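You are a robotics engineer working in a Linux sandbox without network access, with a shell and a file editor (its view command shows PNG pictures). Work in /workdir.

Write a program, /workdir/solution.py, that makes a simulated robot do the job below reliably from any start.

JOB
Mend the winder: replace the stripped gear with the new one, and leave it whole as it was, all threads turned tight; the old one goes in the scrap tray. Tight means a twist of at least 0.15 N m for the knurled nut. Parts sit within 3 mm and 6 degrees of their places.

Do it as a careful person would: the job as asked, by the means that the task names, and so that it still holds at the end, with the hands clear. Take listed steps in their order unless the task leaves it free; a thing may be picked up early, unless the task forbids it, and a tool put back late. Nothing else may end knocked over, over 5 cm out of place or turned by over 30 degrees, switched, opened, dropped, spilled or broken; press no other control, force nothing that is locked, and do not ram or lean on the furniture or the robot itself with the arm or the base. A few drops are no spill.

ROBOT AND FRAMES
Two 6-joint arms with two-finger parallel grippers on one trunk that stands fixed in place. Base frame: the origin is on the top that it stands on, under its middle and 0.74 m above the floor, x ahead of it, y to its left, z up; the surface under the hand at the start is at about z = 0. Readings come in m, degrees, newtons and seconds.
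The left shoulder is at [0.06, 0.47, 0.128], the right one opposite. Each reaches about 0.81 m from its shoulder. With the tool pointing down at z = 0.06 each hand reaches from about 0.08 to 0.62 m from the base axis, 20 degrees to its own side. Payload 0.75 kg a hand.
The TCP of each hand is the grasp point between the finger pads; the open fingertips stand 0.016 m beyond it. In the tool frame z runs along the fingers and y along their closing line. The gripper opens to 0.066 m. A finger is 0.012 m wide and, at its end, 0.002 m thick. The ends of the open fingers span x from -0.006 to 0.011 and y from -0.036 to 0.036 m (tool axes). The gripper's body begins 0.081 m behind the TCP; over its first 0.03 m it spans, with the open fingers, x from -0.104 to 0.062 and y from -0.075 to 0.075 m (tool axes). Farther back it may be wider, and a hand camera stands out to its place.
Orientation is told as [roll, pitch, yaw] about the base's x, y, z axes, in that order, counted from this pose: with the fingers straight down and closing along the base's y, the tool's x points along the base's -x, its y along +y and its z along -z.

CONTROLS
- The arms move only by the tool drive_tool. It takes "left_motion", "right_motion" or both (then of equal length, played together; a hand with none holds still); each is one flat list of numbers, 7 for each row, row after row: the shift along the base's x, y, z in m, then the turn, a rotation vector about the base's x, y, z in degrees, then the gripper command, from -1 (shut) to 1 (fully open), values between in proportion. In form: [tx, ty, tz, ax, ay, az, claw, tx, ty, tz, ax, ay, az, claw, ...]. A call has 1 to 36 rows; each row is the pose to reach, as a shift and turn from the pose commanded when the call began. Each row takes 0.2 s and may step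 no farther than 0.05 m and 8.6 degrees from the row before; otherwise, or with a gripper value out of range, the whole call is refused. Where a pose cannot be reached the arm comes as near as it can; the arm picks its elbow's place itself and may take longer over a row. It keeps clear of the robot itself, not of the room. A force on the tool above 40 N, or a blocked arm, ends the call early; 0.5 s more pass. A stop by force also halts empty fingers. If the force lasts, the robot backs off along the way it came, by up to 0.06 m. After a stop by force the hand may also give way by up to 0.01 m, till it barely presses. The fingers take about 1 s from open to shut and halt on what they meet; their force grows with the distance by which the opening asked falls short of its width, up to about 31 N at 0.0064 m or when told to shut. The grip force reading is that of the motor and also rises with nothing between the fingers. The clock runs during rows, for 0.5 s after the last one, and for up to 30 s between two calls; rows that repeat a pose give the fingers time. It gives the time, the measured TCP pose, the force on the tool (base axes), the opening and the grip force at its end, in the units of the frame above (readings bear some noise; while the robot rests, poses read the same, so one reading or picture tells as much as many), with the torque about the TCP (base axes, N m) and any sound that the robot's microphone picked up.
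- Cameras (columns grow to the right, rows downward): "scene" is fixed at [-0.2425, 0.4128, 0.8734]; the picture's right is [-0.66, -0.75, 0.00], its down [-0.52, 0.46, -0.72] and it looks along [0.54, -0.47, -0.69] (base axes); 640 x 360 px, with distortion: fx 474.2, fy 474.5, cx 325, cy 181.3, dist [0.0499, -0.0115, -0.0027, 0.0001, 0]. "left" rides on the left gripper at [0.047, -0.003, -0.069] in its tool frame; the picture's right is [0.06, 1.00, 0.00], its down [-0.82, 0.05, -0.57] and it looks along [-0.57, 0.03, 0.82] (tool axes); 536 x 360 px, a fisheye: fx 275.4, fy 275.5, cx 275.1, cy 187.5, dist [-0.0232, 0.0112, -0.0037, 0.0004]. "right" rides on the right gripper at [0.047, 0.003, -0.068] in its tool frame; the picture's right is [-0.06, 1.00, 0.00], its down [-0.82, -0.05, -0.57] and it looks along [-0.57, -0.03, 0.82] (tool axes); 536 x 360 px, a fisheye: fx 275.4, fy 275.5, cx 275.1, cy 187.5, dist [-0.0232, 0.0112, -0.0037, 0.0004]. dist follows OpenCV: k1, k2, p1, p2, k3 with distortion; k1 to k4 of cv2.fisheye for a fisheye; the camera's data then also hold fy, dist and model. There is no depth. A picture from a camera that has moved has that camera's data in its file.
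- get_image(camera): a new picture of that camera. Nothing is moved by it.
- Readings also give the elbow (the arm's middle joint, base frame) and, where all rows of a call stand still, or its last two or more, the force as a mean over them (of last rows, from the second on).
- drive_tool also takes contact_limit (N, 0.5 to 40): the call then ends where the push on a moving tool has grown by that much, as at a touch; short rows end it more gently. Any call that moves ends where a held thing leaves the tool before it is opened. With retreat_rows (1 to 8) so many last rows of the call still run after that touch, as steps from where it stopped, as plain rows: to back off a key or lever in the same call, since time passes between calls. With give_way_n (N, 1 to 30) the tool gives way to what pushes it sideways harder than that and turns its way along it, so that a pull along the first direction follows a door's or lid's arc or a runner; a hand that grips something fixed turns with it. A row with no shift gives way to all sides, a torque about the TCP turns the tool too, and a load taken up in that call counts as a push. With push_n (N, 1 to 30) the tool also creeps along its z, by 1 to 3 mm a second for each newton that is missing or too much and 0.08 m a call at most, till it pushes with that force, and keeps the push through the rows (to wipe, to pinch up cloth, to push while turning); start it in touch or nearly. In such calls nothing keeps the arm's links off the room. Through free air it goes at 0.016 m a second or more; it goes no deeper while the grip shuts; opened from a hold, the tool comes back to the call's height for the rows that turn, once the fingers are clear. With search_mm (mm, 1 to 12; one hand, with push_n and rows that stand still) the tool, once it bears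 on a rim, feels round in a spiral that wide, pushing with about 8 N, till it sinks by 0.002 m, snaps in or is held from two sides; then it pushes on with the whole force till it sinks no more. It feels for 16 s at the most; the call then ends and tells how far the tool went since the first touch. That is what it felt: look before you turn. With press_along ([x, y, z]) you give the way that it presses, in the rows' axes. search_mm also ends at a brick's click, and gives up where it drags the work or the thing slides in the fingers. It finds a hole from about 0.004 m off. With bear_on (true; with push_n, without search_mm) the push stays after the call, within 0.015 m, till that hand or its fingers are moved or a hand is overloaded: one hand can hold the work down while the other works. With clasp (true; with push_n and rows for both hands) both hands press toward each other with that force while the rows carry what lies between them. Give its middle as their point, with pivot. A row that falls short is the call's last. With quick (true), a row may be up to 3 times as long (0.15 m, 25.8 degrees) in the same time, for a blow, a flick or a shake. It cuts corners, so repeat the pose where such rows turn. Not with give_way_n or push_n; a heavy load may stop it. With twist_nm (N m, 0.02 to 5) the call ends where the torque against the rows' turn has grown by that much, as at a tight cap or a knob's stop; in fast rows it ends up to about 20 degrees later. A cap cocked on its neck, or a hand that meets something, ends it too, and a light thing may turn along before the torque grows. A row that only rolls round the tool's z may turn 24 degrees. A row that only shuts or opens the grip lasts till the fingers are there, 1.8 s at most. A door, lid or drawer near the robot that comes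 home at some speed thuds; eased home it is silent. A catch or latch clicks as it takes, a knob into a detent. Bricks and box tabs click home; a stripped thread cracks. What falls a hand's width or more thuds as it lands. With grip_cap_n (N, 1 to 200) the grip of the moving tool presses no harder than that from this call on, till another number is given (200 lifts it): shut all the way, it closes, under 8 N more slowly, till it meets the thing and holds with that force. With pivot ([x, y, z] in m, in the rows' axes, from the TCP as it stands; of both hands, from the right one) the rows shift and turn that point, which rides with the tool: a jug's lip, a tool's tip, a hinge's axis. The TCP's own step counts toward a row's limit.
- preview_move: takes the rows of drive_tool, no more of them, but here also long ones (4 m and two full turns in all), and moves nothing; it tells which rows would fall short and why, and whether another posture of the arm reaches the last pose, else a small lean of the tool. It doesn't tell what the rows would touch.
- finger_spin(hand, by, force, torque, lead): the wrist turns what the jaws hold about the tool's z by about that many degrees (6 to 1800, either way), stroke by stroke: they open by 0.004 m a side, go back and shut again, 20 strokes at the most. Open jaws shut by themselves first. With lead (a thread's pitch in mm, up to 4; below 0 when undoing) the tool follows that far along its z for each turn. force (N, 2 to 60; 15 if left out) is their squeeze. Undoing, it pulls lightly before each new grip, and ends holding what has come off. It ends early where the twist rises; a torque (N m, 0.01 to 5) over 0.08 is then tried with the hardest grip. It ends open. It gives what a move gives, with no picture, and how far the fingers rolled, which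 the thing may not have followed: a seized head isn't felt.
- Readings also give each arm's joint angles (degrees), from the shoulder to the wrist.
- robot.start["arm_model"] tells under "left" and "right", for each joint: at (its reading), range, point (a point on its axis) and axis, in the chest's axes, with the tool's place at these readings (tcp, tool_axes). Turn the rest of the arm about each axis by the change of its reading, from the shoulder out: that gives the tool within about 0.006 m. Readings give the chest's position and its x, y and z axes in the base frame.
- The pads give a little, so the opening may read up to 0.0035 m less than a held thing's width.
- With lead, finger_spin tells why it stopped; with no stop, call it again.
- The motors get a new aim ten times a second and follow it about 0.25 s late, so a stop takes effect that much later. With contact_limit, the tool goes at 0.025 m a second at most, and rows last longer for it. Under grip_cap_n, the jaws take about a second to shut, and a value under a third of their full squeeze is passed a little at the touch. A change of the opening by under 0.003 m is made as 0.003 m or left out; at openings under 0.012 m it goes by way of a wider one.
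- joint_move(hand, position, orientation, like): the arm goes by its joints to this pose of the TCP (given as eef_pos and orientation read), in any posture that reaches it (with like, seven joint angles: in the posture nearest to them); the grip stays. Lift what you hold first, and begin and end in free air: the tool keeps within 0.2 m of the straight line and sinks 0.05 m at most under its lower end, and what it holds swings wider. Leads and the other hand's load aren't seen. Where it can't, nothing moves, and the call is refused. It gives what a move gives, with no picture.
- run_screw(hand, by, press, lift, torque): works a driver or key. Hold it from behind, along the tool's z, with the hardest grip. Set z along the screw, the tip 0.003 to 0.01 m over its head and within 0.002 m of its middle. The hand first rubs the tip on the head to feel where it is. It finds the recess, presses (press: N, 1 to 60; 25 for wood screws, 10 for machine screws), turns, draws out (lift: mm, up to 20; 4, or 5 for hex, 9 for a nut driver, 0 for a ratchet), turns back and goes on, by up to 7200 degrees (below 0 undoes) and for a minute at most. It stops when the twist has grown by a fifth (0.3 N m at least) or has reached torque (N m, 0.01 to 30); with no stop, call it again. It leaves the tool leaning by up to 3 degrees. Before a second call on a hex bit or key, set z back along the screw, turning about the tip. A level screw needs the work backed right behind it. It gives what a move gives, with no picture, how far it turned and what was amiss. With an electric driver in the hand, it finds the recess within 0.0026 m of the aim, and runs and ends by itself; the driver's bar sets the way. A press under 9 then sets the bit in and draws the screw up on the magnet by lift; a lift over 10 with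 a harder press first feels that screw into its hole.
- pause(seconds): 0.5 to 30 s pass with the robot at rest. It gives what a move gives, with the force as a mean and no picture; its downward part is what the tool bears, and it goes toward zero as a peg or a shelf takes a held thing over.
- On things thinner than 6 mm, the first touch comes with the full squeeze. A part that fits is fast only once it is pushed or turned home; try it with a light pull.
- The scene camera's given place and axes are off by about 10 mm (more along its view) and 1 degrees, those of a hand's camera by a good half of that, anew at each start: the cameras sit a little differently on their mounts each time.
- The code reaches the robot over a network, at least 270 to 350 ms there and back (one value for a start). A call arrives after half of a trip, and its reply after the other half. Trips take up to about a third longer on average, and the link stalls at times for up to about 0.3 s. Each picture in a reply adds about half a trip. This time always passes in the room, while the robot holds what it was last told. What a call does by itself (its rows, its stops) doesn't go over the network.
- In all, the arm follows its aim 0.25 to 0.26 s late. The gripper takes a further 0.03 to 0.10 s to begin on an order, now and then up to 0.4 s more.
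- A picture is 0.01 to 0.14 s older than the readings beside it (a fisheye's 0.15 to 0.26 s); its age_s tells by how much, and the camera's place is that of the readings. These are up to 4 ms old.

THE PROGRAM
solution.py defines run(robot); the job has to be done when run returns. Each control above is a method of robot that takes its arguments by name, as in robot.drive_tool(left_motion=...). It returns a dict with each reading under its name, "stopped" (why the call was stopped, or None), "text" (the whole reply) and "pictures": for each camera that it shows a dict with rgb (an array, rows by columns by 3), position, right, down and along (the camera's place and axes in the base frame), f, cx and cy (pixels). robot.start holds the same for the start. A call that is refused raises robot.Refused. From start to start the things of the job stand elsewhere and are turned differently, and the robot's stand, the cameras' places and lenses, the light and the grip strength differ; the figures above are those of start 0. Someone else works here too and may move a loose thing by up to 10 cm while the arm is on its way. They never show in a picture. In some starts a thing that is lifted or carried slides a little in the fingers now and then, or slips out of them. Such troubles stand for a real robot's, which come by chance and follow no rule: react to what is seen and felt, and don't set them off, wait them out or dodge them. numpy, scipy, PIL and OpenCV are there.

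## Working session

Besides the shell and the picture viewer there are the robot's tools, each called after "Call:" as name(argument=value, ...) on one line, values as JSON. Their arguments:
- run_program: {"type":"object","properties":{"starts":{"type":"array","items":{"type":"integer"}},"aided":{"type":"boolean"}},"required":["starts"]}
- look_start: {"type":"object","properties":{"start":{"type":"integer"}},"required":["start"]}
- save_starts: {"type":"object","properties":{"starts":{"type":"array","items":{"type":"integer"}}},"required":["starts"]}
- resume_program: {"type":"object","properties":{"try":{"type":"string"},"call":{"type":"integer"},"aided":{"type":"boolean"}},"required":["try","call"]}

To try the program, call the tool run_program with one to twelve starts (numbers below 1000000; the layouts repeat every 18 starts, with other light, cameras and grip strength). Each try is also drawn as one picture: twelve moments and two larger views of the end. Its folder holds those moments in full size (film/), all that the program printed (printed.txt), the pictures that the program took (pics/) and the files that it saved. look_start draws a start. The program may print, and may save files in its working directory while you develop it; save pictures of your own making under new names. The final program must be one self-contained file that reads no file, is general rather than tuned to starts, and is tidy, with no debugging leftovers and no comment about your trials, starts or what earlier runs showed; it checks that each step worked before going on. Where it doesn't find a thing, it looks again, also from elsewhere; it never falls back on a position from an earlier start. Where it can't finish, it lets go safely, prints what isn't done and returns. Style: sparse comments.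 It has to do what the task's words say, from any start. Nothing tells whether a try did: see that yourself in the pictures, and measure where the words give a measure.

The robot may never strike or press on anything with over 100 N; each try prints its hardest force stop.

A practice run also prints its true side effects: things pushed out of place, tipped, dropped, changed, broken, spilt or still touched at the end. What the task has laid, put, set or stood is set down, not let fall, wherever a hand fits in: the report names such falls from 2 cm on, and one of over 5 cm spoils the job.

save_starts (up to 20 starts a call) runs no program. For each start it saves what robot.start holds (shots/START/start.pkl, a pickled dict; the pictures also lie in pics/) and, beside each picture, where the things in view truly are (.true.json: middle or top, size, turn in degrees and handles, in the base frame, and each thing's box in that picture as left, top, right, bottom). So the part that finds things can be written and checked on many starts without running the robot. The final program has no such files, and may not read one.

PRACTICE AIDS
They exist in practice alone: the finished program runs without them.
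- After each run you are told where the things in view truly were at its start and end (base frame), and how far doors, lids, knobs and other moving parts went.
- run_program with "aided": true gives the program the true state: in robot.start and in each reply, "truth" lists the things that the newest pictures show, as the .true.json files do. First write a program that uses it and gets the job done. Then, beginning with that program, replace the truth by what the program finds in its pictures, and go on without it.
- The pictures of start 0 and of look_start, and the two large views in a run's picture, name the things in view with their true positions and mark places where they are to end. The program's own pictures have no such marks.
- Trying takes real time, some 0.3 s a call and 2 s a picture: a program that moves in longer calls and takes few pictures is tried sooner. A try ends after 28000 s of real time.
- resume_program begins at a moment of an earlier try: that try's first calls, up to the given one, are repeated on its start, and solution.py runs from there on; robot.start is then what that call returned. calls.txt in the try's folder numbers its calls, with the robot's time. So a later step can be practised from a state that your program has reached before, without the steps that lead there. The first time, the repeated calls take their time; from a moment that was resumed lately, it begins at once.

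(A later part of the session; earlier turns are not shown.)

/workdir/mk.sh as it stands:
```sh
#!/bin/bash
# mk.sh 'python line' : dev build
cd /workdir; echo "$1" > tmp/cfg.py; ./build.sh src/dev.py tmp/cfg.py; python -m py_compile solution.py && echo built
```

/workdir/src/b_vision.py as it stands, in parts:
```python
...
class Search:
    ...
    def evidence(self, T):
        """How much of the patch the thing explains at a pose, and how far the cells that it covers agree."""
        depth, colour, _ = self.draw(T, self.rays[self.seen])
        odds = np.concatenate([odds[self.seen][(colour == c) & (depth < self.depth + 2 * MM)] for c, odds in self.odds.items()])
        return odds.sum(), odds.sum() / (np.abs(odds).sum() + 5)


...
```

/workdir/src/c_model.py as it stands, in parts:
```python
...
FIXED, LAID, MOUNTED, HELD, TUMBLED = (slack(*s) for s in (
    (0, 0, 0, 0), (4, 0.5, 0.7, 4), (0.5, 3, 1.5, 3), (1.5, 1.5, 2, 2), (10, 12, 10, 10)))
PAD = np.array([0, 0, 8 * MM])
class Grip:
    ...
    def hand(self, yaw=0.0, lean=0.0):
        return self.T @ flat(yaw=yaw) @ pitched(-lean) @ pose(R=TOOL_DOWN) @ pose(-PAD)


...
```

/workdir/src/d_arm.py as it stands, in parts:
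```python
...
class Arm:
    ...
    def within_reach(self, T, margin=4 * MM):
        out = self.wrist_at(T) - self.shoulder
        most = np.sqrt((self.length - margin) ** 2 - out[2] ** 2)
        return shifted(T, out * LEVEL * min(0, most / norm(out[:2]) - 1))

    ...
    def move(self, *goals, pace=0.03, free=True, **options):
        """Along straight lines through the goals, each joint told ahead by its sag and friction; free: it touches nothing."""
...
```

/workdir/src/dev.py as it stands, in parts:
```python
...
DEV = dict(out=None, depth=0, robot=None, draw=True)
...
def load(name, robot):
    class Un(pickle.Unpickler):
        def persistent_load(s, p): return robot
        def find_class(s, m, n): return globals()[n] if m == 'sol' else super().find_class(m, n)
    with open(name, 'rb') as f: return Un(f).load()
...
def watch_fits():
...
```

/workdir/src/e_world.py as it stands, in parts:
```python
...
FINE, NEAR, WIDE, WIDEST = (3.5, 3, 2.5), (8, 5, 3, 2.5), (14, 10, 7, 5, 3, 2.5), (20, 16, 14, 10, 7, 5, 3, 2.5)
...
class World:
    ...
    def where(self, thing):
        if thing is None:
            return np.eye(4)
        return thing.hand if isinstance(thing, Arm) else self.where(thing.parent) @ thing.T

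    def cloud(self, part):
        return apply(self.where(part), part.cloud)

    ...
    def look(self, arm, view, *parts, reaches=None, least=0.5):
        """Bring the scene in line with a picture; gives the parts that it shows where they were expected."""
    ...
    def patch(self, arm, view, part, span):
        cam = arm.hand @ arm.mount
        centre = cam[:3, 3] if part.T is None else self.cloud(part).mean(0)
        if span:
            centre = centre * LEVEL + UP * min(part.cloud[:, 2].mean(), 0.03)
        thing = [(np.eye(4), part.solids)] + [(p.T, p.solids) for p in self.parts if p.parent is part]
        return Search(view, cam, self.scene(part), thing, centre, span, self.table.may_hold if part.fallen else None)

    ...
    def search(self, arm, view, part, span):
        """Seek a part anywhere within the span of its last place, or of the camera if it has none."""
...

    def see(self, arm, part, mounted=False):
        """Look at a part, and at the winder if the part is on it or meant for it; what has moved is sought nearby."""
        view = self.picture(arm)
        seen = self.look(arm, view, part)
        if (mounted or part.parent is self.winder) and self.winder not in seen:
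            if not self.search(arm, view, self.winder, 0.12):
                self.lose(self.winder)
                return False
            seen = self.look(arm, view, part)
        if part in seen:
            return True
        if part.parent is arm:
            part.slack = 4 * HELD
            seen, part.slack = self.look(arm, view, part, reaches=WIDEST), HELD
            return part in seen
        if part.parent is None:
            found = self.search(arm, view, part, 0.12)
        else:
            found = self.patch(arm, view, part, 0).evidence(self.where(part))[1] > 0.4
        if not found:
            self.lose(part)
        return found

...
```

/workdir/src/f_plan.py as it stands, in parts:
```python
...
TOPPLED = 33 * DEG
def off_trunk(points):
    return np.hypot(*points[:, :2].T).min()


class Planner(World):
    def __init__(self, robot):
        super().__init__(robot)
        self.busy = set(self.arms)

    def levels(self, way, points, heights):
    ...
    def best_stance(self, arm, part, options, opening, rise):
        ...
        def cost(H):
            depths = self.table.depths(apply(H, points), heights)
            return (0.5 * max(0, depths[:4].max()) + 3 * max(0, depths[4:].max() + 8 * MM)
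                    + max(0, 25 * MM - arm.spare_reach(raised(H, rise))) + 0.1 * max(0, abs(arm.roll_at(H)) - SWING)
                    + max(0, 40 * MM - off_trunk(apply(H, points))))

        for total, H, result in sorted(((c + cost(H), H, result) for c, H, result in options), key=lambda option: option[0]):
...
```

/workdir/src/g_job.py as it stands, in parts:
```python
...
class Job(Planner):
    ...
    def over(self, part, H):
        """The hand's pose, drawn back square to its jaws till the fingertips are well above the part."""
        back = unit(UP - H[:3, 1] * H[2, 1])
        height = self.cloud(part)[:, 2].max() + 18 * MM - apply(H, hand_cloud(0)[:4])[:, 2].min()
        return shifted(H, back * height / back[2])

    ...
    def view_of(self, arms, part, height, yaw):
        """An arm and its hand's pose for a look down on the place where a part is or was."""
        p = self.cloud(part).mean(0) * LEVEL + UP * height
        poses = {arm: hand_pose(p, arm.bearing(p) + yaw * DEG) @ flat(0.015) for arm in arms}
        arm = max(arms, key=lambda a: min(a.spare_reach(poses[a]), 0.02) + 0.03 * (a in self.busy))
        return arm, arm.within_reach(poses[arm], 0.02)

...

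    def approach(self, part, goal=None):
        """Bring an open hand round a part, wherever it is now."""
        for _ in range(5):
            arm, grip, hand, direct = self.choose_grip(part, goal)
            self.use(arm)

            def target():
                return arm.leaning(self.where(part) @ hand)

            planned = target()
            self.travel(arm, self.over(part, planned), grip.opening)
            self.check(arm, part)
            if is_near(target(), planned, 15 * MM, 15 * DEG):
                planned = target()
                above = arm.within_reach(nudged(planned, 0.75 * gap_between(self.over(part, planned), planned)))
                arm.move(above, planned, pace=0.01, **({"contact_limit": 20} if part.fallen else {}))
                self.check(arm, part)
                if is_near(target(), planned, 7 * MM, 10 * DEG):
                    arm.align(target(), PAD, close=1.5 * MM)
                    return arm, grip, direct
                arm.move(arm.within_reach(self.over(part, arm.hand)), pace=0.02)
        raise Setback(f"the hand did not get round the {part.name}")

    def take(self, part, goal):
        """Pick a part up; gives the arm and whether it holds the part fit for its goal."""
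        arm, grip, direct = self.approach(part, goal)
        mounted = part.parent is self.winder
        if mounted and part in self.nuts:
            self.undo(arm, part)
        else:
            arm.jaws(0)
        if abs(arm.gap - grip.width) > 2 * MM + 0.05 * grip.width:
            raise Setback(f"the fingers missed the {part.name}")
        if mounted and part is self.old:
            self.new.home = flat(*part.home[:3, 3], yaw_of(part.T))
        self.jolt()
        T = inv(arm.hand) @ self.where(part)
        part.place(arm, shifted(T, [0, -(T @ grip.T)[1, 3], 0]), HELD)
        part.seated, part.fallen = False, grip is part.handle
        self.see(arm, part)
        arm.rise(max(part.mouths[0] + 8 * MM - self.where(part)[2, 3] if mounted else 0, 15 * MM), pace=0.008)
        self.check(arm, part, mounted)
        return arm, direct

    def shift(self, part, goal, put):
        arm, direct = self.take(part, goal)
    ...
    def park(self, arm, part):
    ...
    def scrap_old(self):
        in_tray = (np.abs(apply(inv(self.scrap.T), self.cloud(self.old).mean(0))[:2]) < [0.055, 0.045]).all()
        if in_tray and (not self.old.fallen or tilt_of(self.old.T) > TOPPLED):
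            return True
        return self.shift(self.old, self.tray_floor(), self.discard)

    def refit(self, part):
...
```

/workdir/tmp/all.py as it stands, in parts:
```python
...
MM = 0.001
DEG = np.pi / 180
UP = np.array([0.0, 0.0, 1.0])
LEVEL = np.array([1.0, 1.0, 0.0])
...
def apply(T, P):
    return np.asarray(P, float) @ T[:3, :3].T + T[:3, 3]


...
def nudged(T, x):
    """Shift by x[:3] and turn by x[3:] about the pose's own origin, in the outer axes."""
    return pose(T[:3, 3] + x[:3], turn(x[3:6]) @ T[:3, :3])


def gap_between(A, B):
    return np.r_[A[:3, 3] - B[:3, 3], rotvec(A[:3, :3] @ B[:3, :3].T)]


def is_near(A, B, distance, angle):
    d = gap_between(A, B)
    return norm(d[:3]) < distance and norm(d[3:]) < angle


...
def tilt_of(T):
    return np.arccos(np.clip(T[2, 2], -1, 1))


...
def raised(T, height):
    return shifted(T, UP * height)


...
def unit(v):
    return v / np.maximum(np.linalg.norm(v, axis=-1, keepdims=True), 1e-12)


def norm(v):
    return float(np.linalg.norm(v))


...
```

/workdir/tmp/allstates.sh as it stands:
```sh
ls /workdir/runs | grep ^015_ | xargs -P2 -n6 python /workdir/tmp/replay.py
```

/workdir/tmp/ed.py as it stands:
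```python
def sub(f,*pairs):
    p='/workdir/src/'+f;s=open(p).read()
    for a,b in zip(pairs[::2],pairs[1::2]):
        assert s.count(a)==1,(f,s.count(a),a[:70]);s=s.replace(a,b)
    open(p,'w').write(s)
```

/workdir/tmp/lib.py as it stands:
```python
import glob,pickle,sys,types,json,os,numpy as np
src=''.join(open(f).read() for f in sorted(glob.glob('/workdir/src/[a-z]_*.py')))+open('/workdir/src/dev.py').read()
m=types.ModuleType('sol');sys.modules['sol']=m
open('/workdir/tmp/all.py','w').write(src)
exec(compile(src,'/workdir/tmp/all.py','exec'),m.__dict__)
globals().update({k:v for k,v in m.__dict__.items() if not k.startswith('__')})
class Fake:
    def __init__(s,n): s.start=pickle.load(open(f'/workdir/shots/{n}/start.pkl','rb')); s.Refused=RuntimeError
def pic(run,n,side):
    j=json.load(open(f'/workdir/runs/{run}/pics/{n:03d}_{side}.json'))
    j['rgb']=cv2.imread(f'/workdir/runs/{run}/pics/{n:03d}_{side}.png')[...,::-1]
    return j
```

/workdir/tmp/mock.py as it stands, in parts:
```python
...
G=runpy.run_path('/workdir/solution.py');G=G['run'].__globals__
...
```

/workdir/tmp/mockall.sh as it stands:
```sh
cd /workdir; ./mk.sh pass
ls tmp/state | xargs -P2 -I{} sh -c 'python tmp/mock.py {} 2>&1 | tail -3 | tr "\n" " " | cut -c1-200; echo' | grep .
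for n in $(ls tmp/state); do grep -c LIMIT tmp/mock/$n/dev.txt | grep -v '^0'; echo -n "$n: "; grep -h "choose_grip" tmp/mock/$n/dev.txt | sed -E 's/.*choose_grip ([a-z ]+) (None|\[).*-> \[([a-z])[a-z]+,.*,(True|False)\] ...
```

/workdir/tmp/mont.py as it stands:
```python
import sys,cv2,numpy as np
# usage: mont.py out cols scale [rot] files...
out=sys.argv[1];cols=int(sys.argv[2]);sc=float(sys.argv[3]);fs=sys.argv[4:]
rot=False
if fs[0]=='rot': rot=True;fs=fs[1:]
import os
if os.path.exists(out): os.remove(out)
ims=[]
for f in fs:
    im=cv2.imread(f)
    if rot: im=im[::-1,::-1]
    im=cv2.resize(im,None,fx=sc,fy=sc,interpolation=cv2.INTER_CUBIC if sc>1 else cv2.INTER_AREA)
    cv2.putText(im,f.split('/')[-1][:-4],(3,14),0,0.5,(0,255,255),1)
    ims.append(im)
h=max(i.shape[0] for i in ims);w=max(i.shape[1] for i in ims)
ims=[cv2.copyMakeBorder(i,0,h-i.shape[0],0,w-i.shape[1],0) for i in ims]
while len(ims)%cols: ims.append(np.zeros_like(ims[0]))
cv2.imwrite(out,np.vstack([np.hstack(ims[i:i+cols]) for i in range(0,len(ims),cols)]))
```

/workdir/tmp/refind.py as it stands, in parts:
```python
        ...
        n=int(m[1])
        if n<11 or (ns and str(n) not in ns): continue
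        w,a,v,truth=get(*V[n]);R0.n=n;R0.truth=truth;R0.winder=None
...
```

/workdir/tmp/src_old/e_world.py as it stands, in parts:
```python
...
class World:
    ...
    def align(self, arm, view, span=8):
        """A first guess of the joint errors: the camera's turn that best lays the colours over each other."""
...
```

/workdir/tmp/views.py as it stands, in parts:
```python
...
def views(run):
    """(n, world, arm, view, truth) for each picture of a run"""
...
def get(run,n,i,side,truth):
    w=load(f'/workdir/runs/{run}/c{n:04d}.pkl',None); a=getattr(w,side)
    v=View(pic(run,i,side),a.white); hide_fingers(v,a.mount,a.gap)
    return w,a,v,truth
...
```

```bash
cd /workdir; cat tmp/ev.sh tmp/views.py tmp/replay.py; head -60 runs/016_start21/dev.txt | cut -c1-170
```

```text
# ev.sh RUN [from] [to]: the main events of a run
awk -v a=${2:-0} -v b=${3:-99999} 'BEGIN{on=0} /^ *[0-9]+ +[0-9]+ /{on=($1>=a && $1<=b)} on' /workdir/runs/$1/dev.txt | grep -vE "best \[|evidence|trial |choose_spot.*[0-9]/-?[0-9]+ ->|picture |  teeth|withdraw|RAISED in (take|park|put_on|find|discard|free_hands|survey)|search [lr]" | sed -E 's/ +/ /g; s/-> None //; s/\[ /[/g; s/look (left|right)( [a-z ]+)? -> \[[a-z ,]*\]/look\2/; s/the force on the tool changed by.*/contact/' | cut -c1-${4:-150}
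from lib import *
def views(run):
    """(n, world, arm, view, truth) for each picture of a run"""
    log=load(f'/workdir/runs/{run}/log.pkl',None)
    shots=[(n,k['camera'],r.get('truth')) for n,name,k,r in log if name=='get_image']
    files=sorted((int(os.path.basename(f).split('_')[0]),f) for f in glob.glob(f'/workdir/runs/{run}/pics/*.png'))
    files=[x for x in files if x[0]>0][-len(shots):]
    out={}
    for (n,side,truth),(i,f) in zip(shots,files):
        assert side in f
        out[n]=(run,n,i,side,truth)
    return out
def get(run,n,i,side,truth):
    w=load(f'/workdir/runs/{run}/c{n:04d}.pkl',None); a=getattr(w,side)
    v=View(pic(run,i,side),a.white); hide_fingers(v,a.mount,a.gap)
    return w,a,v,truth
def topview(v,cam,T,z,x0,x1,y0,y1,s=6):
    X,Y=np.meshgrid(np.arange(x0,x1,1/s),np.arange(y1,y0,-1/s))
    P=np.c_[X.ravel(),Y.ravel(),np.full(X.size,z)]*MM
    uv=v.project(apply(inv(cam)@T,P)).reshape(*X.shape,2)
    im=sample(v.rgb,uv).clip(0,255).astype(np.uint8)[...,::-1].copy()
    for x in range(int(np.ceil(x0/10))*10,int(x1),10): cv2.putText(im,str(x),(int((x-x0)*s)-8,16),0,.35,(255,255,0));cv2.line(im,(int((x-x0)*s),0),(int((x-x0)*s),6),(255,255,0))
    for y in range(int(np.ceil(y0/10))*10,int(y1),10): cv2.putText(im,str(y),(8,int((y1-y)*s)+4),0,.35,(255,255,0));cv2.line(im,(0,int((y1-y)*s)),(6,int((y1-y)*s)),(255,255,0))
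    return im
SHOW=np.array([(128,128,128),(190,230,245),(255,255,255),(200,190,190),(70,70,70),(140,110,60),(130,160,0),(255,80,0),(0,220,240),(0,120,255),(110,160,200),(0,0,220)],np.uint8)
def classes(v):
    mis=np.array([v.misfit(c,v.raw) for c in range(12)]);im=SHOW[mis.argmin(0)];im[mis.min(0)>14]=(120,0,120);im[v.free==0]=0
    return im
def true_at(w,truth,name):
    """a thing's true centre, carried into the program's frame by way of the winder"""
    tw=next(t for t in truth if t['name']=='yarn winder');t=next(t for t in truth if t['name']==name)
    return apply(w.winder.T@inv(flat(*tw['centre'][:2],0,tw['yaw']*DEG)),t['centre'])
"""replays the survey of a run with the present code; saves tmp/state/N/step01.pkl"""
from lib import *
class Replay:
    Refused=RuntimeError
    def __init__(s,run):
        s.run=run;s.start=pickle.load(open(f'/workdir/shots/{int(run.split("start")[1])}/start.pkl','rb'))
        s.log=load(f'/workdir/runs/{run}/log.pkl',None);s.k=0
        s.files=sorted(x for x in((int(os.path.basename(f).split('_')[0]),f) for f in glob.glob(f'/workdir/runs/{run}/pics/*.png')) if x[0]>0)
    def drive_tool(s,**k):
        n,name,_,r=s.log[s.k];s.k+=1;assert name=='drive_tool',(n,name);return r
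    def get_image(s,camera):
        n,name,_,r=s.log[s.k];s.k+=1;assert name=='get_image'
        return dict(r,pictures={camera:pic(s.run,s.files.pop(0)[0],camera)})
if __name__=='__main__':
  for run in sys.argv[1:]:
    r=Spy(Replay(run));DEV['robot']=r;job=Job(r);job.look_round();n=run.split('start')[1]
    os.makedirs(f'/workdir/tmp/state/{n}',exist_ok=True);save(job,f'/workdir/tmp/state/{n}/step01.pkl')
   0     0  ===== 0 look over the table
   0     0  withdraw left
   1     2    travel left [300.  446.5 280. ]/0 0.066 -> None hand [299.  449.2 280.9]/0 lean 0.2 j7 -5 Fz -0.6 gap 65.9
   1     2  survey right [scrap tray] 3
   2     5    travel right [ 180. -120.  300.]/0 0.066 -> None hand [ 179.  -121.8  299.9]/0 lean 0.5 j7 71 Fz -1.4 gap 65.9
   3     5    picture right ->  hand [ 179.  -121.8  299.9]/0 lean 0.5 j7 71 Fz -1.4 gap 65.9
   3     5    search right winder 0.3
   3     5      best [0. 0. 0.]/0 -> [[ 323.2 -105.4   -0. ]/-68,0.5549] tilt 0
   3     5      look right -> [winder,cone,cover,cone nut,crank] winder 0.94
                      winder: abs err [  6.5 -12.2] yaw -2.1 true [ 333. -104.] -64
   3     5     -> True abs err [  6.5 -12.2] yaw -2.1 true [ 333. -104.] -64
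   3     5    search right scrap tray 0.3
   3     5      best [0. 0. 0.]/0 -> [[ 267.8 -389.     0. ]/100,0.9635] tilt 0
   3     5      trial 0.83 [ 267.3 -389.6   -1.3]/102 tilt 1
   3     5      evidence [ 267.3 -389.6   -1.3]/102 -> [,] 
   3     5      look right scrap tray -> [winder,cone,cover,scrap tray,cone nut,crank] winder 0.94 scrap tray 0.81
                      scrap tray: true [ 216.  -177.7   18. ] yaw -14 tilt 0 | err [ 3.9  0.7 -2.8] yaw 1.5 tilt 1.0
   3     5     -> True true [ 216.  -177.7   18. ] yaw -14 tilt 0 | err [ 3.9  0.7 -2.8] yaw 1.5 tilt 1.0
   4    10    travel right [ 360. -280.  300.]/0 0.066 -> None hand [ 360.5 -277.7  298.4]/-0 lean 0.2 j7 33 Fz 0.1 gap 65.9
   5    10    picture right ->  hand [ 360.5 -277.7  298.4]/-0 lean 0.2 j7 33 Fz 0.1 gap 65.9
   5    10    look right -> [winder,cone,cover,cone nut,crank nut,crank] winder 0.93
                      winder: abs err [ 6.8 -9.7] yaw -1.3 true [ 333. -104.] -64
   6    14    travel right [ 200. -360.  300.]/0 0.066 -> None hand [ 197.1 -358.6  298.9]/-0 lean 0.1 j7 41 Fz -1.5 gap 65.9
   7    14    picture right ->  hand [ 197.1 -358.6  298.9]/-0 lean 0.1 j7 41 Fz -1.5 gap 65.9
   7    14    look right -> [cover,winder,crank] winder 0.87
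                      winder: abs err [ 7.2 -9.5] yaw -1.4 true [ 333. -104.] -64
   7    14  survey left [spares tray,new gear] 1
   7    14    withdraw right
   8    17      travel right [ 300.  -446.5  280. ]/0 0.066 -> None hand [ 302.2 -446.1  278.8]/0 lean 0.2 j7 6 Fz 0.1 gap 65.9
   9    20    travel left [180. 120. 300.]/0 0.066 -> None hand [179.9 117.  296.7]/-0 lean 0.1 j7 -71 Fz 1.2 gap 65.9
  10    20    picture left ->  hand [179.9 117.  296.7]/-0 lean 0.1 j7 -71 Fz 1.2 gap 65.9
  10    20    search left winder 0.3
  10    20      best [0. 0. 0.]/0 -> [[323.5 -71.3  -0. ]/-63,0.01994] tilt 0
  10    20     -> False abs err [ 7.2 -9.5] yaw -1.4 true [ 333. -104.] -64
  11    25    travel left [360. 280. 300.]/0 0.066 -> None hand [363.  281.7 296.6]/-0 lean 0.1 j7 -32 Fz -0.7 gap 65.9
  12    25    picture left ->  hand [363.  281.7 296.6]/-0 lean 0.1 j7 -32 Fz -0.7 gap 65.9
  12    25    search left winder 0.3
  12    25      best [0. 0. 0.]/0 -> [[321.6 -87.7  -0. ]/-65,0.4123] tilt 0
  12    25      look left -> [winder,cone,cover,crank nut,crank] winder 0.97
                      winder: abs err [19.1  3.2] yaw -0.4 true [ 333. -104.] -64
  12    25     -> True abs err [19.1  3.2] yaw -0.4 true [ 333. -104.] -64
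  12    25    search left spares tray 0.3
  12    25      best [0. 0. 0.]/0 -> [[332.6 209.9   0. ]/67,0.6539] tilt 0
  12    25      trial 0.83 [332.  210.9  -0.2]/67 tilt 0
  12    25      evidence [332.  210.9  -0.2]/67 -> [,] 
  12    25      look left spares tray -> [winder,cone,cover,spares tray,crank nut,crank] winder 0.97 spares tray 0.83
                      spares tray: true [-285.6  119.3    7. ] yaw -49 tilt 0 | err [-4.4 -2.  -0.5] yaw 0.0 tilt 0.6
  12    25     -> True true [-285.6  119.3    7. ] yaw -49 tilt 0 | err [-4.4 -2.  -0.5] yaw 0.0 tilt 0.6
  12    25    search left new gear 0.3
  12    25      best [0. 0. 0.]/0 -> [[332.3 209.2   3.5]/0,0.8334] tilt 0
  12    25      teeth 0.041 [0.6 0.2] 1.7
  12    25      trial 0.96 [332.6 209.6   3.5]/0 tilt 0
  12    25      evidence [332.6 209.6   3.5]/0 -> [,] 
  12    25        teeth 0.040 [ 0.6 -0.2] 1.2
  12    25      look left new gear -> [winder,cone,cover,new gear,crank nut,crank] winder 0.97 / new gear 0.96
                      new gear: true [-285.6  119.3   17. ] yaw -49 tilt 0 | err [-2.7 -2.5 -1. ] yaw -1.0 tilt 0.3
  12    25     -> True true [-285.6  119.3   17. ] yaw -49 tilt 0 | err [-2.7 -2.5 -1. ] yaw -1.0 tilt 0.3
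  12    25  ===== 1 take off the cone
  12    25  take cone None
  12    25      choose_spot right cone [ 0.  0. 69.]/180 -> [0.1621,[ 230. -190.    0.]/-60] tilt 0
```

```bash
cd /workdir; cat tmp/mock.py
```

```text
"""Dry run of solution.py against a kinematic stand-in: catches slips of the pen."""
import runpy,pickle,sys,numpy as np,cv2,os,json
from scipy.spatial.transform import Rotation
sys.path.insert(0,'/workdir/tmp')
from lay import things_of
n=int(sys.argv[1]);os.makedirs(f'/workdir/tmp/mock/{n}',exist_ok=True);os.chdir(f'/workdir/tmp/mock/{n}')
G=runpy.run_path('/workdir/solution.py');G=G['run'].__globals__
class Refused(Exception):pass
things=things_of(n)+things_of(n+18)
JOB=[]
class Robot:
    Refused=Refused
    def __init__(s):
        s.start=pickle.load(open(f'/workdir/shots/{n}/start.pkl','rb'))
        s.arms={k:G['Arm'](s,k) for k in('left','right')};s.t=0;s.r=dict(s.start);s.r.pop('pictures');s.r.pop('truth',0)
        s.C={k:a.command.copy() for k,a in s.arms.items()};s.short=0
    def reply(s):
        s.r.update(stopped=None,text='clock',clock=s.t);return dict(s.r)
    def drive_tool(s,left_motion=None,right_motion=None,**k):
        for side,m in(('left',left_motion),('right',right_motion)):
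            if m is None:continue
            m=np.array(m).reshape(-1,7);assert 1<=len(m)<=36,len(m);assert abs(m[:,6]).max()<=1
            a=s.arms[side];C0=last=s.C[side]
            for row in m:
                T=G['nudged'](C0,np.r_[row[:3],np.radians(row[3:6])]);d=G['gap_between'](T,last);last=T
                roll=np.linalg.norm(d[:3])<1e-4 and np.linalg.norm(np.cross(d[3:],T[:3,2]))<1e-3
                assert np.linalg.norm(d[:3])<=.05 and np.degrees(np.linalg.norm(d[3:]))<=(24 if roll else 8.6),d
                a.aim=a.solve(T,a.aim);s.t+=.2
                sag,b=a.give(a.aim);e=a.aim-sag-a.q;a.q=a.q+e-e.clip(-b,b)
                q=np.degrees(a.aim)
                if not(abs(q[5])<175 and abs(q[0])<175 and -104<q[1]<70 and 2<q[2]<178 and -105<q[4]<126): G['say']('LIMIT',q)
            s.C[side]=T;s.t+=.85
            T=a.forward(a.q)
            q=np.zeros(7);q[[0,1,3,4,5,6]]=np.degrees(a.q)*a.signs
            w=JOB[0];near=min([p for p in w.parts[1:8] if p.T is not None] if w.winder.T is not None else [w.cone],key=lambda p:0 if w.winder.T is None else np.linalg.norm((w.where(p)@p.grip.T)[:3,3]-G['apply'](T,G['PAD'])))
            s.r.update({side+'_eef_pos':T[:3,3],side+'_orientation':Rotation.from_matrix(T[:3,:3]@G['TOOL_DOWN']).as_euler('xyz',degrees=True),side+'_joint angles':q,side+'_finger_gap':max(near.grip.width if not near.fallen or near.handle is None or G['tilt_of'](w.where(near))<.5 else near.handle.width,(row[6]+1)*.033)})
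        return s.reply()
    def pause(s,seconds): s.t+=seconds;return s.reply()
    def finger_spin(s,**k): s.t+=6;r=s.reply();r['stopped']='rose to the torque';return r
    def get_image(s,camera): s.t+=.7;return {'pictures':{camera:s.start['pictures'][camera]},'text':'taken','stopped':None}
W=G['World'];J=G['Job']
def look(self,arm,view,*parts,**k): return {self.winder,*parts}
def picture(self,arm): self.robot.get_image(camera=arm.side);JOB[:]=[self]
def search(self,arm,view,part,span):
    if part.fallen: part.place(None,part.grounded(part.T),G['TUMBLED']);return True
    t=next((t for t in things if t['name']==G['TRUE'][part.name]),None) or dict(next(t for t in things if t['name']=='new gear'),foot_top_z=[0,0])
    part.place(None,G['flat'](*t['centre'][:2],t['foot_top_z'][0],np.radians(t['yaw'])),part.slack);return True
def note(self,*a):
    g=self.grid;self.bare[:]=(g[...,0]>0.04)&(g[...,0]<.42)&(np.abs(g[...,1])<.46)&(np.hypot(g[...,0],g[...,1])>.08)
sr=J.set_round
def set_round(self,arm,nut):
    nut.T=G['raised'](nut.home,.00088*min(nut.strokes_out,7));return sr(self,arm,nut)
def lower(self,arm,goal,enough,*a,**k):
    arm.glide(goal,pace=.005,free=False);arm.snapped=bool(a) and a[0]==26;return arm.hand[2,3]<enough
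W.look,W.picture,W.search,G['Table'].note,J.set_round,J.lower=look,picture,search,note,set_round,lower
init=W.__init__
def ini(self,r): init(self,r);JOB[:]=[self]
W.__init__=ini
G['draw_sight']=lambda *a:0;G['save']=lambda *a:0
r=Robot()
state=f'/workdir/tmp/state/{n}/step01.pkl'
if os.path.exists(state):
    job=G['load'](state,r);JOB[:]=[job];G['RESUME'],G['FIRST']=state,1
    for a in job.arms:
        b=r.arms[a.side];b.q,b.aim,r.C[a.side]=a.q,a.aim,a.command.copy()
    ld=G['load']
    def load(f,robot):
        JOB[:]=[ld(f,robot)];return JOB[0]
    G['load']=load
G['run'](r);print(n,'sim time %.0f'%r.t)
```

```bash
cd /workdir; for r in runs/016_* runs/015_*; do echo -n "$r: "; grep -A12 -E "search left spares" $r/dev.txt | grep -E "^ +[0-9]+ +[0-9]+ {5}-> (True|False)|search left" | head -6 | sed -E 's/ +/ /g' | cut -c1-40 | tr '\n' '|'; echo; done
```

```text
runs/016_start18:  10 21 search left spares tray 0.3| 10 21 -> True true [-160.4 169.8 7. ] y| 10 21 search left new gear 0.3|
runs/016_start19:  10 20 search left spares tray 0.3| 10 20 -> True (no truth)| 10 20 search left new gear 0.3|
runs/016_start20:  10 20 search left spares tray 0.3| 10 20 -> True true [-196.3 130.5 7. ] y| 10 20 search left new gear 0.3|
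runs/016_start21:  12 25 search left spares tray 0.3| 12 25 -> True true [-285.6 119.3 7. ] y| 12 25 search left new gear 0.3|
runs/016_start22:  10 21 search left spares tray 0.3| 10 21 -> True true [-278.6 -149.9 7. ] | 10 21 search left new gear 0.3|
runs/016_start23:  10 21 search left spares tray 0.3| 10 21 -> True true [-264.8 -43.8 7. ] y| 10 21 search left new gear 0.3|
runs/016_start24:  10 20 search left spares tray 0.3| 10 20 -> True true [-271. -46. 7.] yaw | 10 20 search left new gear 0.3|
runs/016_start26:  10 20 search left spares tray 0.3| 10 20 -> True true [-209.9 137.9 7. ] y| 10 20 search left new gear 0.3|
runs/016_start27:  10 20 search left spares tray 0.3| 10 20 -> True (no truth)| 10 20 search left new gear 0.3|
runs/016_start29:  10 21 search left spares tray 0.3| 10 21 -> True (no truth)| 10 21 search left new gear 0.3|
runs/016_start30:  10 20 search left spares tray 0.3| 10 20 -> True true [-103.9 -241.7 7. ] | 10 20 search left new gear 0.3|
runs/016_start31:  10 21 search left spares tray 0.3| 10 21 -> True true [-251.9 129.4 7. ] y| 10 21 search left new gear 0.3|
runs/015_start0:  10 22 search left spares tray 0.3| 10 22 -> True true [-160.4 169.8 7. ] y| 10 22 search left new gear 0.3|
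runs/015_start1:  10 23 search left spares tray 0.3| 10 23 -> True (no truth)| 10 23 search left new gear 0.3|
runs/015_start12:  10 22 search left spares tray 0.3| 10 22 -> True true [-103.9 -241.7 7. ] | 10 22 search left new gear 0.3|
runs/015_start13:  10 20 search left spares tray 0.3| 10 20 -> True true [-251.9 129.4 7. ] y| 10 20 search left new gear 0.3|
runs/015_start15:  10 21 search left spares tray 0.3| 10 21 -> True true [-208.7 -166. 7. ] y| 10 21 search left new gear 0.3|
runs/015_start16:  10 21 search left spares tray 0.3| 10 21 -> True (no truth)| 10 21 search left new gear 0.3|
runs/015_start17:  10 22 search left spares tray 0.3| 10 22 -> True (no truth)| 10 22 search left new gear 0.3|
runs/015_start3:  10 20 search left spares tray 0.3| 10 20 -> True (no truth)| 10 20 search left new gear 0.3|
runs/015_start4:  10 21 search left spares tray 0.3| 10 21 -> True true [-278.6 -149.9 7. ] | 10 21 search left new gear 0.3|
runs/015_start5:  10 21 search left spares tray 0.3| 10 21 -> True true [-264.8 -43.8 7. ] y| 10 21 search left new gear 0.3|
runs/015_start7:  10 20 search left spares tray 0.3| 10 20 -> True true [-226.3 -165.9 7. ] | 10 20 search left new gear 0.3|
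runs/015_start9:  10 21 search left spares tray 0.3| 10 21 -> True (no truth)| 10 21 search left new gear 0.3|
```

```bash
cd /workdir; sed -i 's/if n<11 or/if n<13 or/' tmp/refind.py; ./mk.sh pass; export PYTHONPATH=$PYTHONPATH:tmp; (python tmp/refind.py 016_start27:27:29:32:34:42:45 016_start29:28:30:33:35 016_start30:28:30:33:49 016_start31 > tmp/o1.txt 2>&1 &  python tmp/refind.py 016_start23 016_start24 016_start26 > tmp/o2.txt 2>&1; wait); cat tmp/o1.txt tmp/o2.txt | cut -c1-1200
```

```text
built
start27 27(.2,1s):10mm/0:1,s0.97,a0.95 29(.2,4s):8mm/0:1,s0.85,a0.96 32(.2,2s):10mm/0:1,s1.00,a0.94 34(.45,2s):2mm/0:0,s0.22,a0.93 42(.45,2s):11mm/0:3,s0.62,a0.95 45(.03,0s):-
start29 28(.2,1s):11mm/0:0,s0.96,a0.95 30(.2,1s):4mm/0:2,s1.00,a0.97 33(.2,2s):6mm/0:2,s0.83,a0.95 35(.45,1s):-
start30 28(.2,3s):11mm/0:1,s1.00,a0.87 30(.2,2s):11mm/0:1,s1.00,a0.96 33(.2,3s):8mm/0:2,s1.00,a0.98 49(.45,4s):6mm/0:5,s0.34,a-0.17
start31 
start23 44(.2,6s):2mm/19:17,s0.95,a0.97 46(.03,7s):3mm/19:16,s0.83,a0.99
start24 13(.12,1s):? 46(.2,6s):13mm/90:96,s0.87,a0.96 48(.03,6s):3mm/90:91,s0.85,a0.94 65(.2,5s):2mm/19:19,s0.92,a0.91 67(.03,5s):2mm/19:20,s0.90,a0.90
start26 44(.2,6s):2mm/8:9,s0.89,a0.89 46(.03,5s):3mm/8:6,s0.83,a0.86
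```

```bash
cd /workdir; grep -n -B8 "RAISED in take" runs/016_start18/dev.txt | cut -c1-200 | head -40; grep -n -B8 "RAISED in take" runs/016_start19/dev.txt | cut -c1-200 | head -40; cat tmp/ed.py tmp/lib.py
```

```text
123-  31    62  take cone [ 274.4 -119.    56. ]/-58
124-  31    62      choose_spot right cone [-7.3  0.  64.4]/-0 -> [0.2798,[ 170.  -235.     2.1]/-60] tilt 10
125-  31    62    choose_grip cone [ 274.4 -119.    56. ]/-58 -> [right,,[-7.3  0.  64.4]/-0,False] lean 65
126-  32    70    travel right [ 257.1 -243.3   95.9]/-44 0.0576 -> None hand [ 256.6 -242.1   95.1]/-44 lean 31.9 j7 61 Fz -1.2 gap 57.8
127-  33    70    picture right ->  hand [ 256.6 -242.1   95.1]/-44 lean 31.9 j7 61 Fz -1.2 gap 57.8
128-  33    70    look right cone -> [cone nut,cover,winder,cone] winder 0.91 cone 0.82
129-                      cone: true [119.6 -84.2  24. ] yaw -95 tilt 102 | err [-0.5 -1.1  1.2] yaw 109.8 tilt 101.9
130-  34    75    !! drive_tool {'contact_limit': 20} ["stopped in row 10 (right hand): the force on the tool changed by as much as was asked; the commanded pose now lies on the row's line, as far alo
131:  34    75    RAISED in take stopped in row 10 (right hand): the force on the tool changed by as much as was asked; the commanded pose now lies on the row's line, as far along as the tool got
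--
134-  37    79  take cone [ 273.6 -120.9   56. ]/-59
135-  37    79      choose_spot right cone [-7.5  0.  63.7]/-0 -> [0.3021,[ 215.  -235.     0.6]/0] tilt 3
136-  37    79    choose_grip cone [ 273.6 -120.9   56. ]/-59 -> [right,,[-7.5  0.  63.7]/-0,False] lean 70
137-  38    81    travel right [ 254.5 -244.4   95.9]/-44 0.0576 -> None hand [ 254.  -244.4   94.7]/-44 lean 31.7 j7 59 Fz -0.3 gap 57.8
138-  39    81    picture right ->  hand [ 254.  -244.4   94.7]/-44 lean 31.7 j7 59 Fz -0.3 gap 57.8
139-  39    81    look right cone -> [cone nut,cover,winder,cone] winder 0.92 cone 0.77
140-                      cone: true [119.6 -84.2  24. ] yaw -95 tilt 102 | err [-0.3 -1.2  1.1] yaw 109.6 tilt 101.3
141-  40    86    !! drive_tool {'contact_limit': 20} ["stopped in row 9 (right hand): the force on the tool changed by as much as was asked; the commanded pose now lies on the row's line, as far alon
142:  40    86    RAISED in take stopped in row 9 (right hand): the force on the tool changed by as much as was asked; the commanded pose now lies on the row's line, as far along as the tool got
--
145-  43    90  take cone [ 274.2 -121.2   56. ]/-59
146-  43    90      choose_spot right cone [-7.5  0.  63.7]/-0 -> [0.3019,[ 215.  -235.     0.6]/0] tilt 3
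147-  43    90    choose_grip cone [ 274.2 -121.2   56. ]/-59 -> [right,,[-7.5  0.  63.7]/-0,False] lean 70
148-  44    92    travel right [ 254.8 -244.9   95.5]/-44 0.0576 -> None hand [ 254.6 -244.6   95.7]/-45 lean 31.1 j7 60 Fz 0.0 gap 57.8
149-  45    92    picture right ->  hand [ 254.6 -244.6   95.7]/-45 lean 31.1 j7 60 Fz 0.0 gap 57.8
150-  45    92    look right cone -> [cone nut,cover,winder,cone] winder 0.92 cone 0.75
151-                      cone: true [119.6 -84.2  24. ] yaw -95 tilt 102 | err [-0.3 -1.1  2.1] yaw 109.6 tilt 102.3
152-  46    97    !! drive_tool {'contact_limit': 20} ["stopped in row 10 (right hand): the force on the tool changed by as much as was asked; the commanded pose now lies on the row's line, as far alo
153:  46    97    RAISED in take stopped in row 10 (right hand): the force on the tool changed by as much as was asked; the commanded pose now lies on the row's line, as far along as the tool got
--
182-                      cone: true [118.6 -80.   24. ] yaw -96 tilt 103 | err [-1.7 -0.5 -0.3] yaw 109.5 tilt 100.9
183-  56   112    look right cone -> [cone nut,winder,cover] winder 0.82 cone 0.33 / winder 0.80
184-                      cone: true [118.6 -80.   24. ] yaw -96 tilt 103 | err [-1.6 -0.5 -0.3] yaw 109.6 tilt 100.8
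185-  58   115    picture right ->  hand [ 256.6 -239.6   43.7]/-45 lean 30.7 j7 54 Fz -2.1 gap 34.4
186-  58   115    look right cone -> [cone nut,winder,cover] winder 0.83 cone 0.34 / winder 0.78
187-                      cone: true [120.3 -81.1  33. ] yaw -95 tilt 103 | err [-2.  -0.1 -0.4] yaw 107.8 tilt 100.2
188-  58   115    look right cone -> [cone nut,winder,cover] winder 0.82 cone 0.31 / winder 0.78
189-                      cone: true [120.3 -81.1  33. ] yaw -95 tilt 103 | err [-1.9  0.  -0.5] yaw 107.9 tilt 100.0
190:  58   115    RAISED in take the cone is not where it should be
136-                      cone: true [ 212.9 -121.3   23. ] yaw 75 tilt 102 | err [ 1.1 -2.5  1.8] yaw -94.4 tilt 100.1
137-  38    74    look right cone -> [cone nut,winder,crank,cover] winder 0.77 cone 0.38 / winder 0.76
138-                      cone: true [ 212.9 -121.3   23. ] yaw 75 tilt 102 | err [ 1.5 -2.7  1.7] yaw -94.3 tilt 100.1
139-  40    77    picture right ->  hand [ 130.7 -254.    42.9]/73 lean 29.9 j7 -2 Fz -2.3 gap 33.1
140-  40    77    look right cone -> [cone nut,winder,crank,cover] winder 0.66 cone 0.41 / winder 0.66
141-                      cone: true [ 214.  -120.4   37. ] yaw 75 tilt 102 | err [ 1.6 -3.6  2.1] yaw -94.9 tilt 100.0
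142-  40    77    look right cone -> [cone nut,winder,crank,cover] winder 0.64 cone 0.40 / winder 0.62
143-                      cone: true [ 214.  -120.4   37. ] yaw 75 tilt 102 | err [ 1.8 -3.9  2.3] yaw -94.9 tilt 99.9
144:  40    77    RAISED in take the cone is not where it should be
def sub(f,*pairs):
    p='/workdir/src/'+f;s=open(p).read()
    for a,b in zip(pairs[::2],pairs[1::2]):
        assert s.count(a)==1,(f,s.count(a),a[:70]);s=s.replace(a,b)
    open(p,'w').write(s)
import glob,pickle,sys,types,json,os,numpy as np
src=''.join(open(f).read() for f in sorted(glob.glob('/workdir/src/[a-z]_*.py')))+open('/workdir/src/dev.py').read()
m=types.ModuleType('sol');sys.modules['sol']=m
open('/workdir/tmp/all.py','w').write(src)
exec(compile(src,'/workdir/tmp/all.py','exec'),m.__dict__)
globals().update({k:v for k,v in m.__dict__.items() if not k.startswith('__')})
class Fake:
    def __init__(s,n): s.start=pickle.load(open(f'/workdir/shots/{n}/start.pkl','rb')); s.Refused=RuntimeError
def pic(run,n,side):
    j=json.load(open(f'/workdir/runs/{run}/pics/{n:03d}_{side}.json'))
    j['rgb']=cv2.imread(f'/workdir/runs/{run}/pics/{n:03d}_{side}.png')[...,::-1]
    return j
```

```bash
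cd /workdir; cat > tmp/t.py <<'E'
from views import *
class R0: n=0;clock=0;truth=None;winder=None
DEV['robot']=R0;os.chdir('/workdir/tmp');DEV['out']=sys.stdout;watch_fits()
for run,ns in (('016_start18',(58,)),('016_start19',(40,))):
    V=views(run)
    for n in ns:
        w,a,v,truth=get(*V[n]);R0.n=n;R0.truth=truth
        w.look(a,v,w.cone)
E
PYTHONPATH=$PYTHONPATH:tmp python tmp/t.py | cut -c1-160; python tmp/mont.py tmp/a.png 2 0.6 tmp/s0058.jpg tmp/s0040.jpg; python - <<'E'
import sys; sys.path.insert(0,'/workdir/tmp')
from lib import *
log=load('/workdir/runs/016_start18/log.pkl',None)
for n,name,k,r in log:
    if n in (34,40,46,53,54): print(n,name,r.get('right_eef_pos'),r.get('right_wrist_force'),str(r.get('stopped'))[:30], np.array(k.get('right_motion',[0]*7)).reshape(-1,7)[-1,:3]*1000,len(k.get('right_motion',[]))//7)
E
```

```text
  58     0  look right cone -> [cone,cover,cone nut,winder] winder 0.83 cone 0.51
                      cone: true [120.3 -81.1  33. ] yaw -95 tilt 103 | err [0.1 0.3 1.9] yaw 105.4 tilt 100.9
  40     0  look right cone -> [cone,winder,cover,cone nut,crank] winder 0.66 cone 0.72
                      cone: true [ 214.  -120.4   37. ] yaw 75 tilt 102 | err [ 1.5 -3.   1.9] yaw -94.4 tilt 100.8
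34 drive_tool [0.2531, -0.2493, 0.0326] [-1.6, 0.0, 2.5] stopped in row 10 (right hand) [ -0.6  -0.9 -68.6] 11
40 drive_tool [0.2541, -0.2482, 0.0329] [-0.6, -0.5, 3.9] stopped in row 9 (right hand): [  0.4  -0.3 -66.3] 10
46 drive_tool [0.2542, -0.2484, 0.033] [-1.2, 0.2, 2.7] stopped in row 10 (right hand) [ -0.4   0.1 -66.4] 11
53 get_image None None None [0 0 0] 0
54 drive_tool [0.2509, -0.246, 0.0328] [-5.9, -6.5, 22.2] None [ 1.6  0.5 -3.4] 4
```

View /workdir/tmp/a.png

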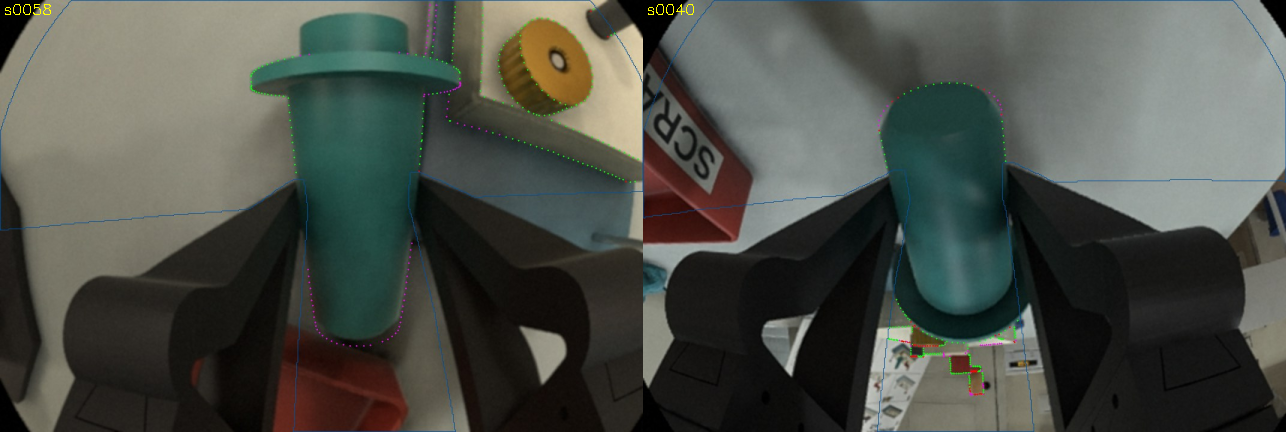

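```bash
cd /workdir; cat > tmp/t.py <<'E'
from ed import sub
sub('e_world.py',
'''        if part in seen:
            return True
        if part.parent is arm:
            part.slack = 4 * HELD
            seen, part.slack = self.look(arm, view, part, reaches=WIDEST), HELD
            return part in seen
        if part.parent is None:
            found = self.search(arm, view, part, 0.12)
        else:
            found = self.patch(arm, view, part, 0).evidence(self.where(part))[1] > 0.4
        if not found:
''','''        if part in seen:
            return True
        if part.parent is arm:
            part.slack = 4 * HELD
            seen, part.slack = self.look(arm, view, part, reaches=WIDEST), HELD
            return part in seen or part.fallen and self.shows_colours(arm, view, part)
        found = self.shows_colours(arm, view, part) if part.parent else self.search(arm, view, part, 0.12)
        if not found:
''',
'''    def see(self, arm, part, mounted=False):''','''    def shows_colours(self, arm, view, part):
        return self.patch(arm, view, part, 0).evidence(self.where(part))[1] > 0.4

    def see(self, arm, part, mounted=False):''',
'''self.table.may_hold if part.fallen else None)''','''self.table.may_hold if span and part.fallen else None)''')
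sub('f_plan.py',
'''        self.busy = set(self.arms)
''','''        self.busy, self.failed_grips = set(self.arms), []
''',
'''                    + max(0, 40 * MM - off_trunk(apply(H, points))))''',
'''                    + max(0, 40 * MM - off_trunk(apply(H, points)))
                    + 0.02 * sum(is_near(H, G, 20 * MM, 12 * DEG) for G in self.failed_grips))''')
sub('g_job.py',
'''        p = self.cloud(part).mean(0) * LEVEL + UP * height
''','''        p = self.cloud(part).mean(0) * LEVEL
        p = unit(p) * max(norm(p), 0.15) + UP * height
''',
'''    def approach(self, part, goal=None):
''','''    def descend(self, arm, part, G):
        """Down round a part; gives by how much the fingertips stayed short, on something beside a fallen one."""
        above = arm.within_reach(nudged(G, 0.75 * gap_between(self.over(part, G), G)))
        self.failed_grips.append(G)
        try:
            arm.move(above, G, pace=0.01, **({"contact_limit": 20} if part.fallen else {}))
        except Setback:
            if not (part.fallen and is_near(arm.hand, G, 10 * MM, 6 * DEG)):
                raise
            return arm.hand[2, 3] - G[2, 3] + 2 * MM
        return 0

    def approach(self, part, goal=None):
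''',
'''                above = arm.within_reach(nudged(planned, 0.75 * gap_between(self.over(part, planned), planned)))
                arm.move(above, planned, pace=0.01, **({"contact_limit": 20} if part.fallen else {}))
''','''                short = self.descend(arm, part, planned)
''',
'''                    arm.align(target(), PAD, close=1.5 * MM)
''','''                    arm.align(raised(target(), short), PAD, close=1.5 * MM, free=not part.fallen)
''',
'''        if mounted and part is self.old:
''','''        self.failed_grips.clear()
        if mounted and part is self.old:
''',
'''        if in_tray and (not self.old.fallen or tilt_of(self.old.T) > TOPPLED):
            return True
''','''        if in_tray and (not self.old.fallen or tilt_of(self.old.T) > TOPPLED):
            self.old.fallen = False
            return True
''',
'''                self.see(arm, part)
                self.park(arm, part)

''','''                self.see(arm, part)
                self.park(arm, part)
        for part in self.parts:
            part.lost |= part.fallen

''')
E
PYTHONPATH=$PYTHONPATH:tmp python tmp/t.py && time sh tmp/allstates.sh && time sh tmp/mockall.sh
```

```text
built
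The winder is mended. 1 sim time 635 
The winder is mended. 0 sim time 641 
The winder is mended. 12 sim time 605 
The winder is mended. 13 sim time 613 
The winder is mended. 15 sim time 620 
The winder is mended. 16 sim time 624 
The winder is mended. 17 sim time 635 
The winder is mended. 3 sim time 622 
The winder is mended. 4 sim time 617 
The winder is mended. 5 sim time 623 
The winder is mended. 7 sim time 630 
The winder is mended. 9 sim time 624 
0: r-,r-,r-,l-,r-,r,l16,r,l,r,r,r, 309   641  END cpu 5
1: r-,r-,r-,l-,r-,r,l,r,l,r,r,r, 308   635  END cpu 5
12: r-,r-,r-,r-,r-,r,r3,r,r,r,r,r, 298   605  END cpu 4
13: r-,r-,r-,r-,r-,r,r3,r,r,r,r,r, 299   613  END cpu 5
15: r-,r-,r-,r-,r-,r,l8,r,r,r,r,r, 302   620  END cpu 5
16: r-,r-,r-,r-,r-,r,l,r,r,r,r,r, 303   624  END cpu 5
17: r-,r-,r-,r-,r-,r,l8,r,r,r,r,r, 304   635  END cpu 5
3: r-,r-,r-,r-,r-,r,l23,r,r,r,r,r, 303   622  END cpu 5
4: r-,r-,r-,r-,r-,r,l16,r,r,r,r,r, 301   617  END cpu 5
5: r-,r-,r-,r-,r-,r,l8,r,r,r,r,r, 302   623  END cpu 5
7: r-,r-,r-,l-,r-,r,l23,r,l,r,r,r, 308   630  END cpu 4
9: r-,r-,r-,l-,l-,r,l,l,l,r,r,r, 304   624  END cpu 5
real	0m25.451s
user	0m48.921s
sys	0m0.394s

real	0m33.032s
user	0m59.765s
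sys	0m4.126s
```

```bash
cd /workdir; ./mk.sh pass
```

```text
built
```

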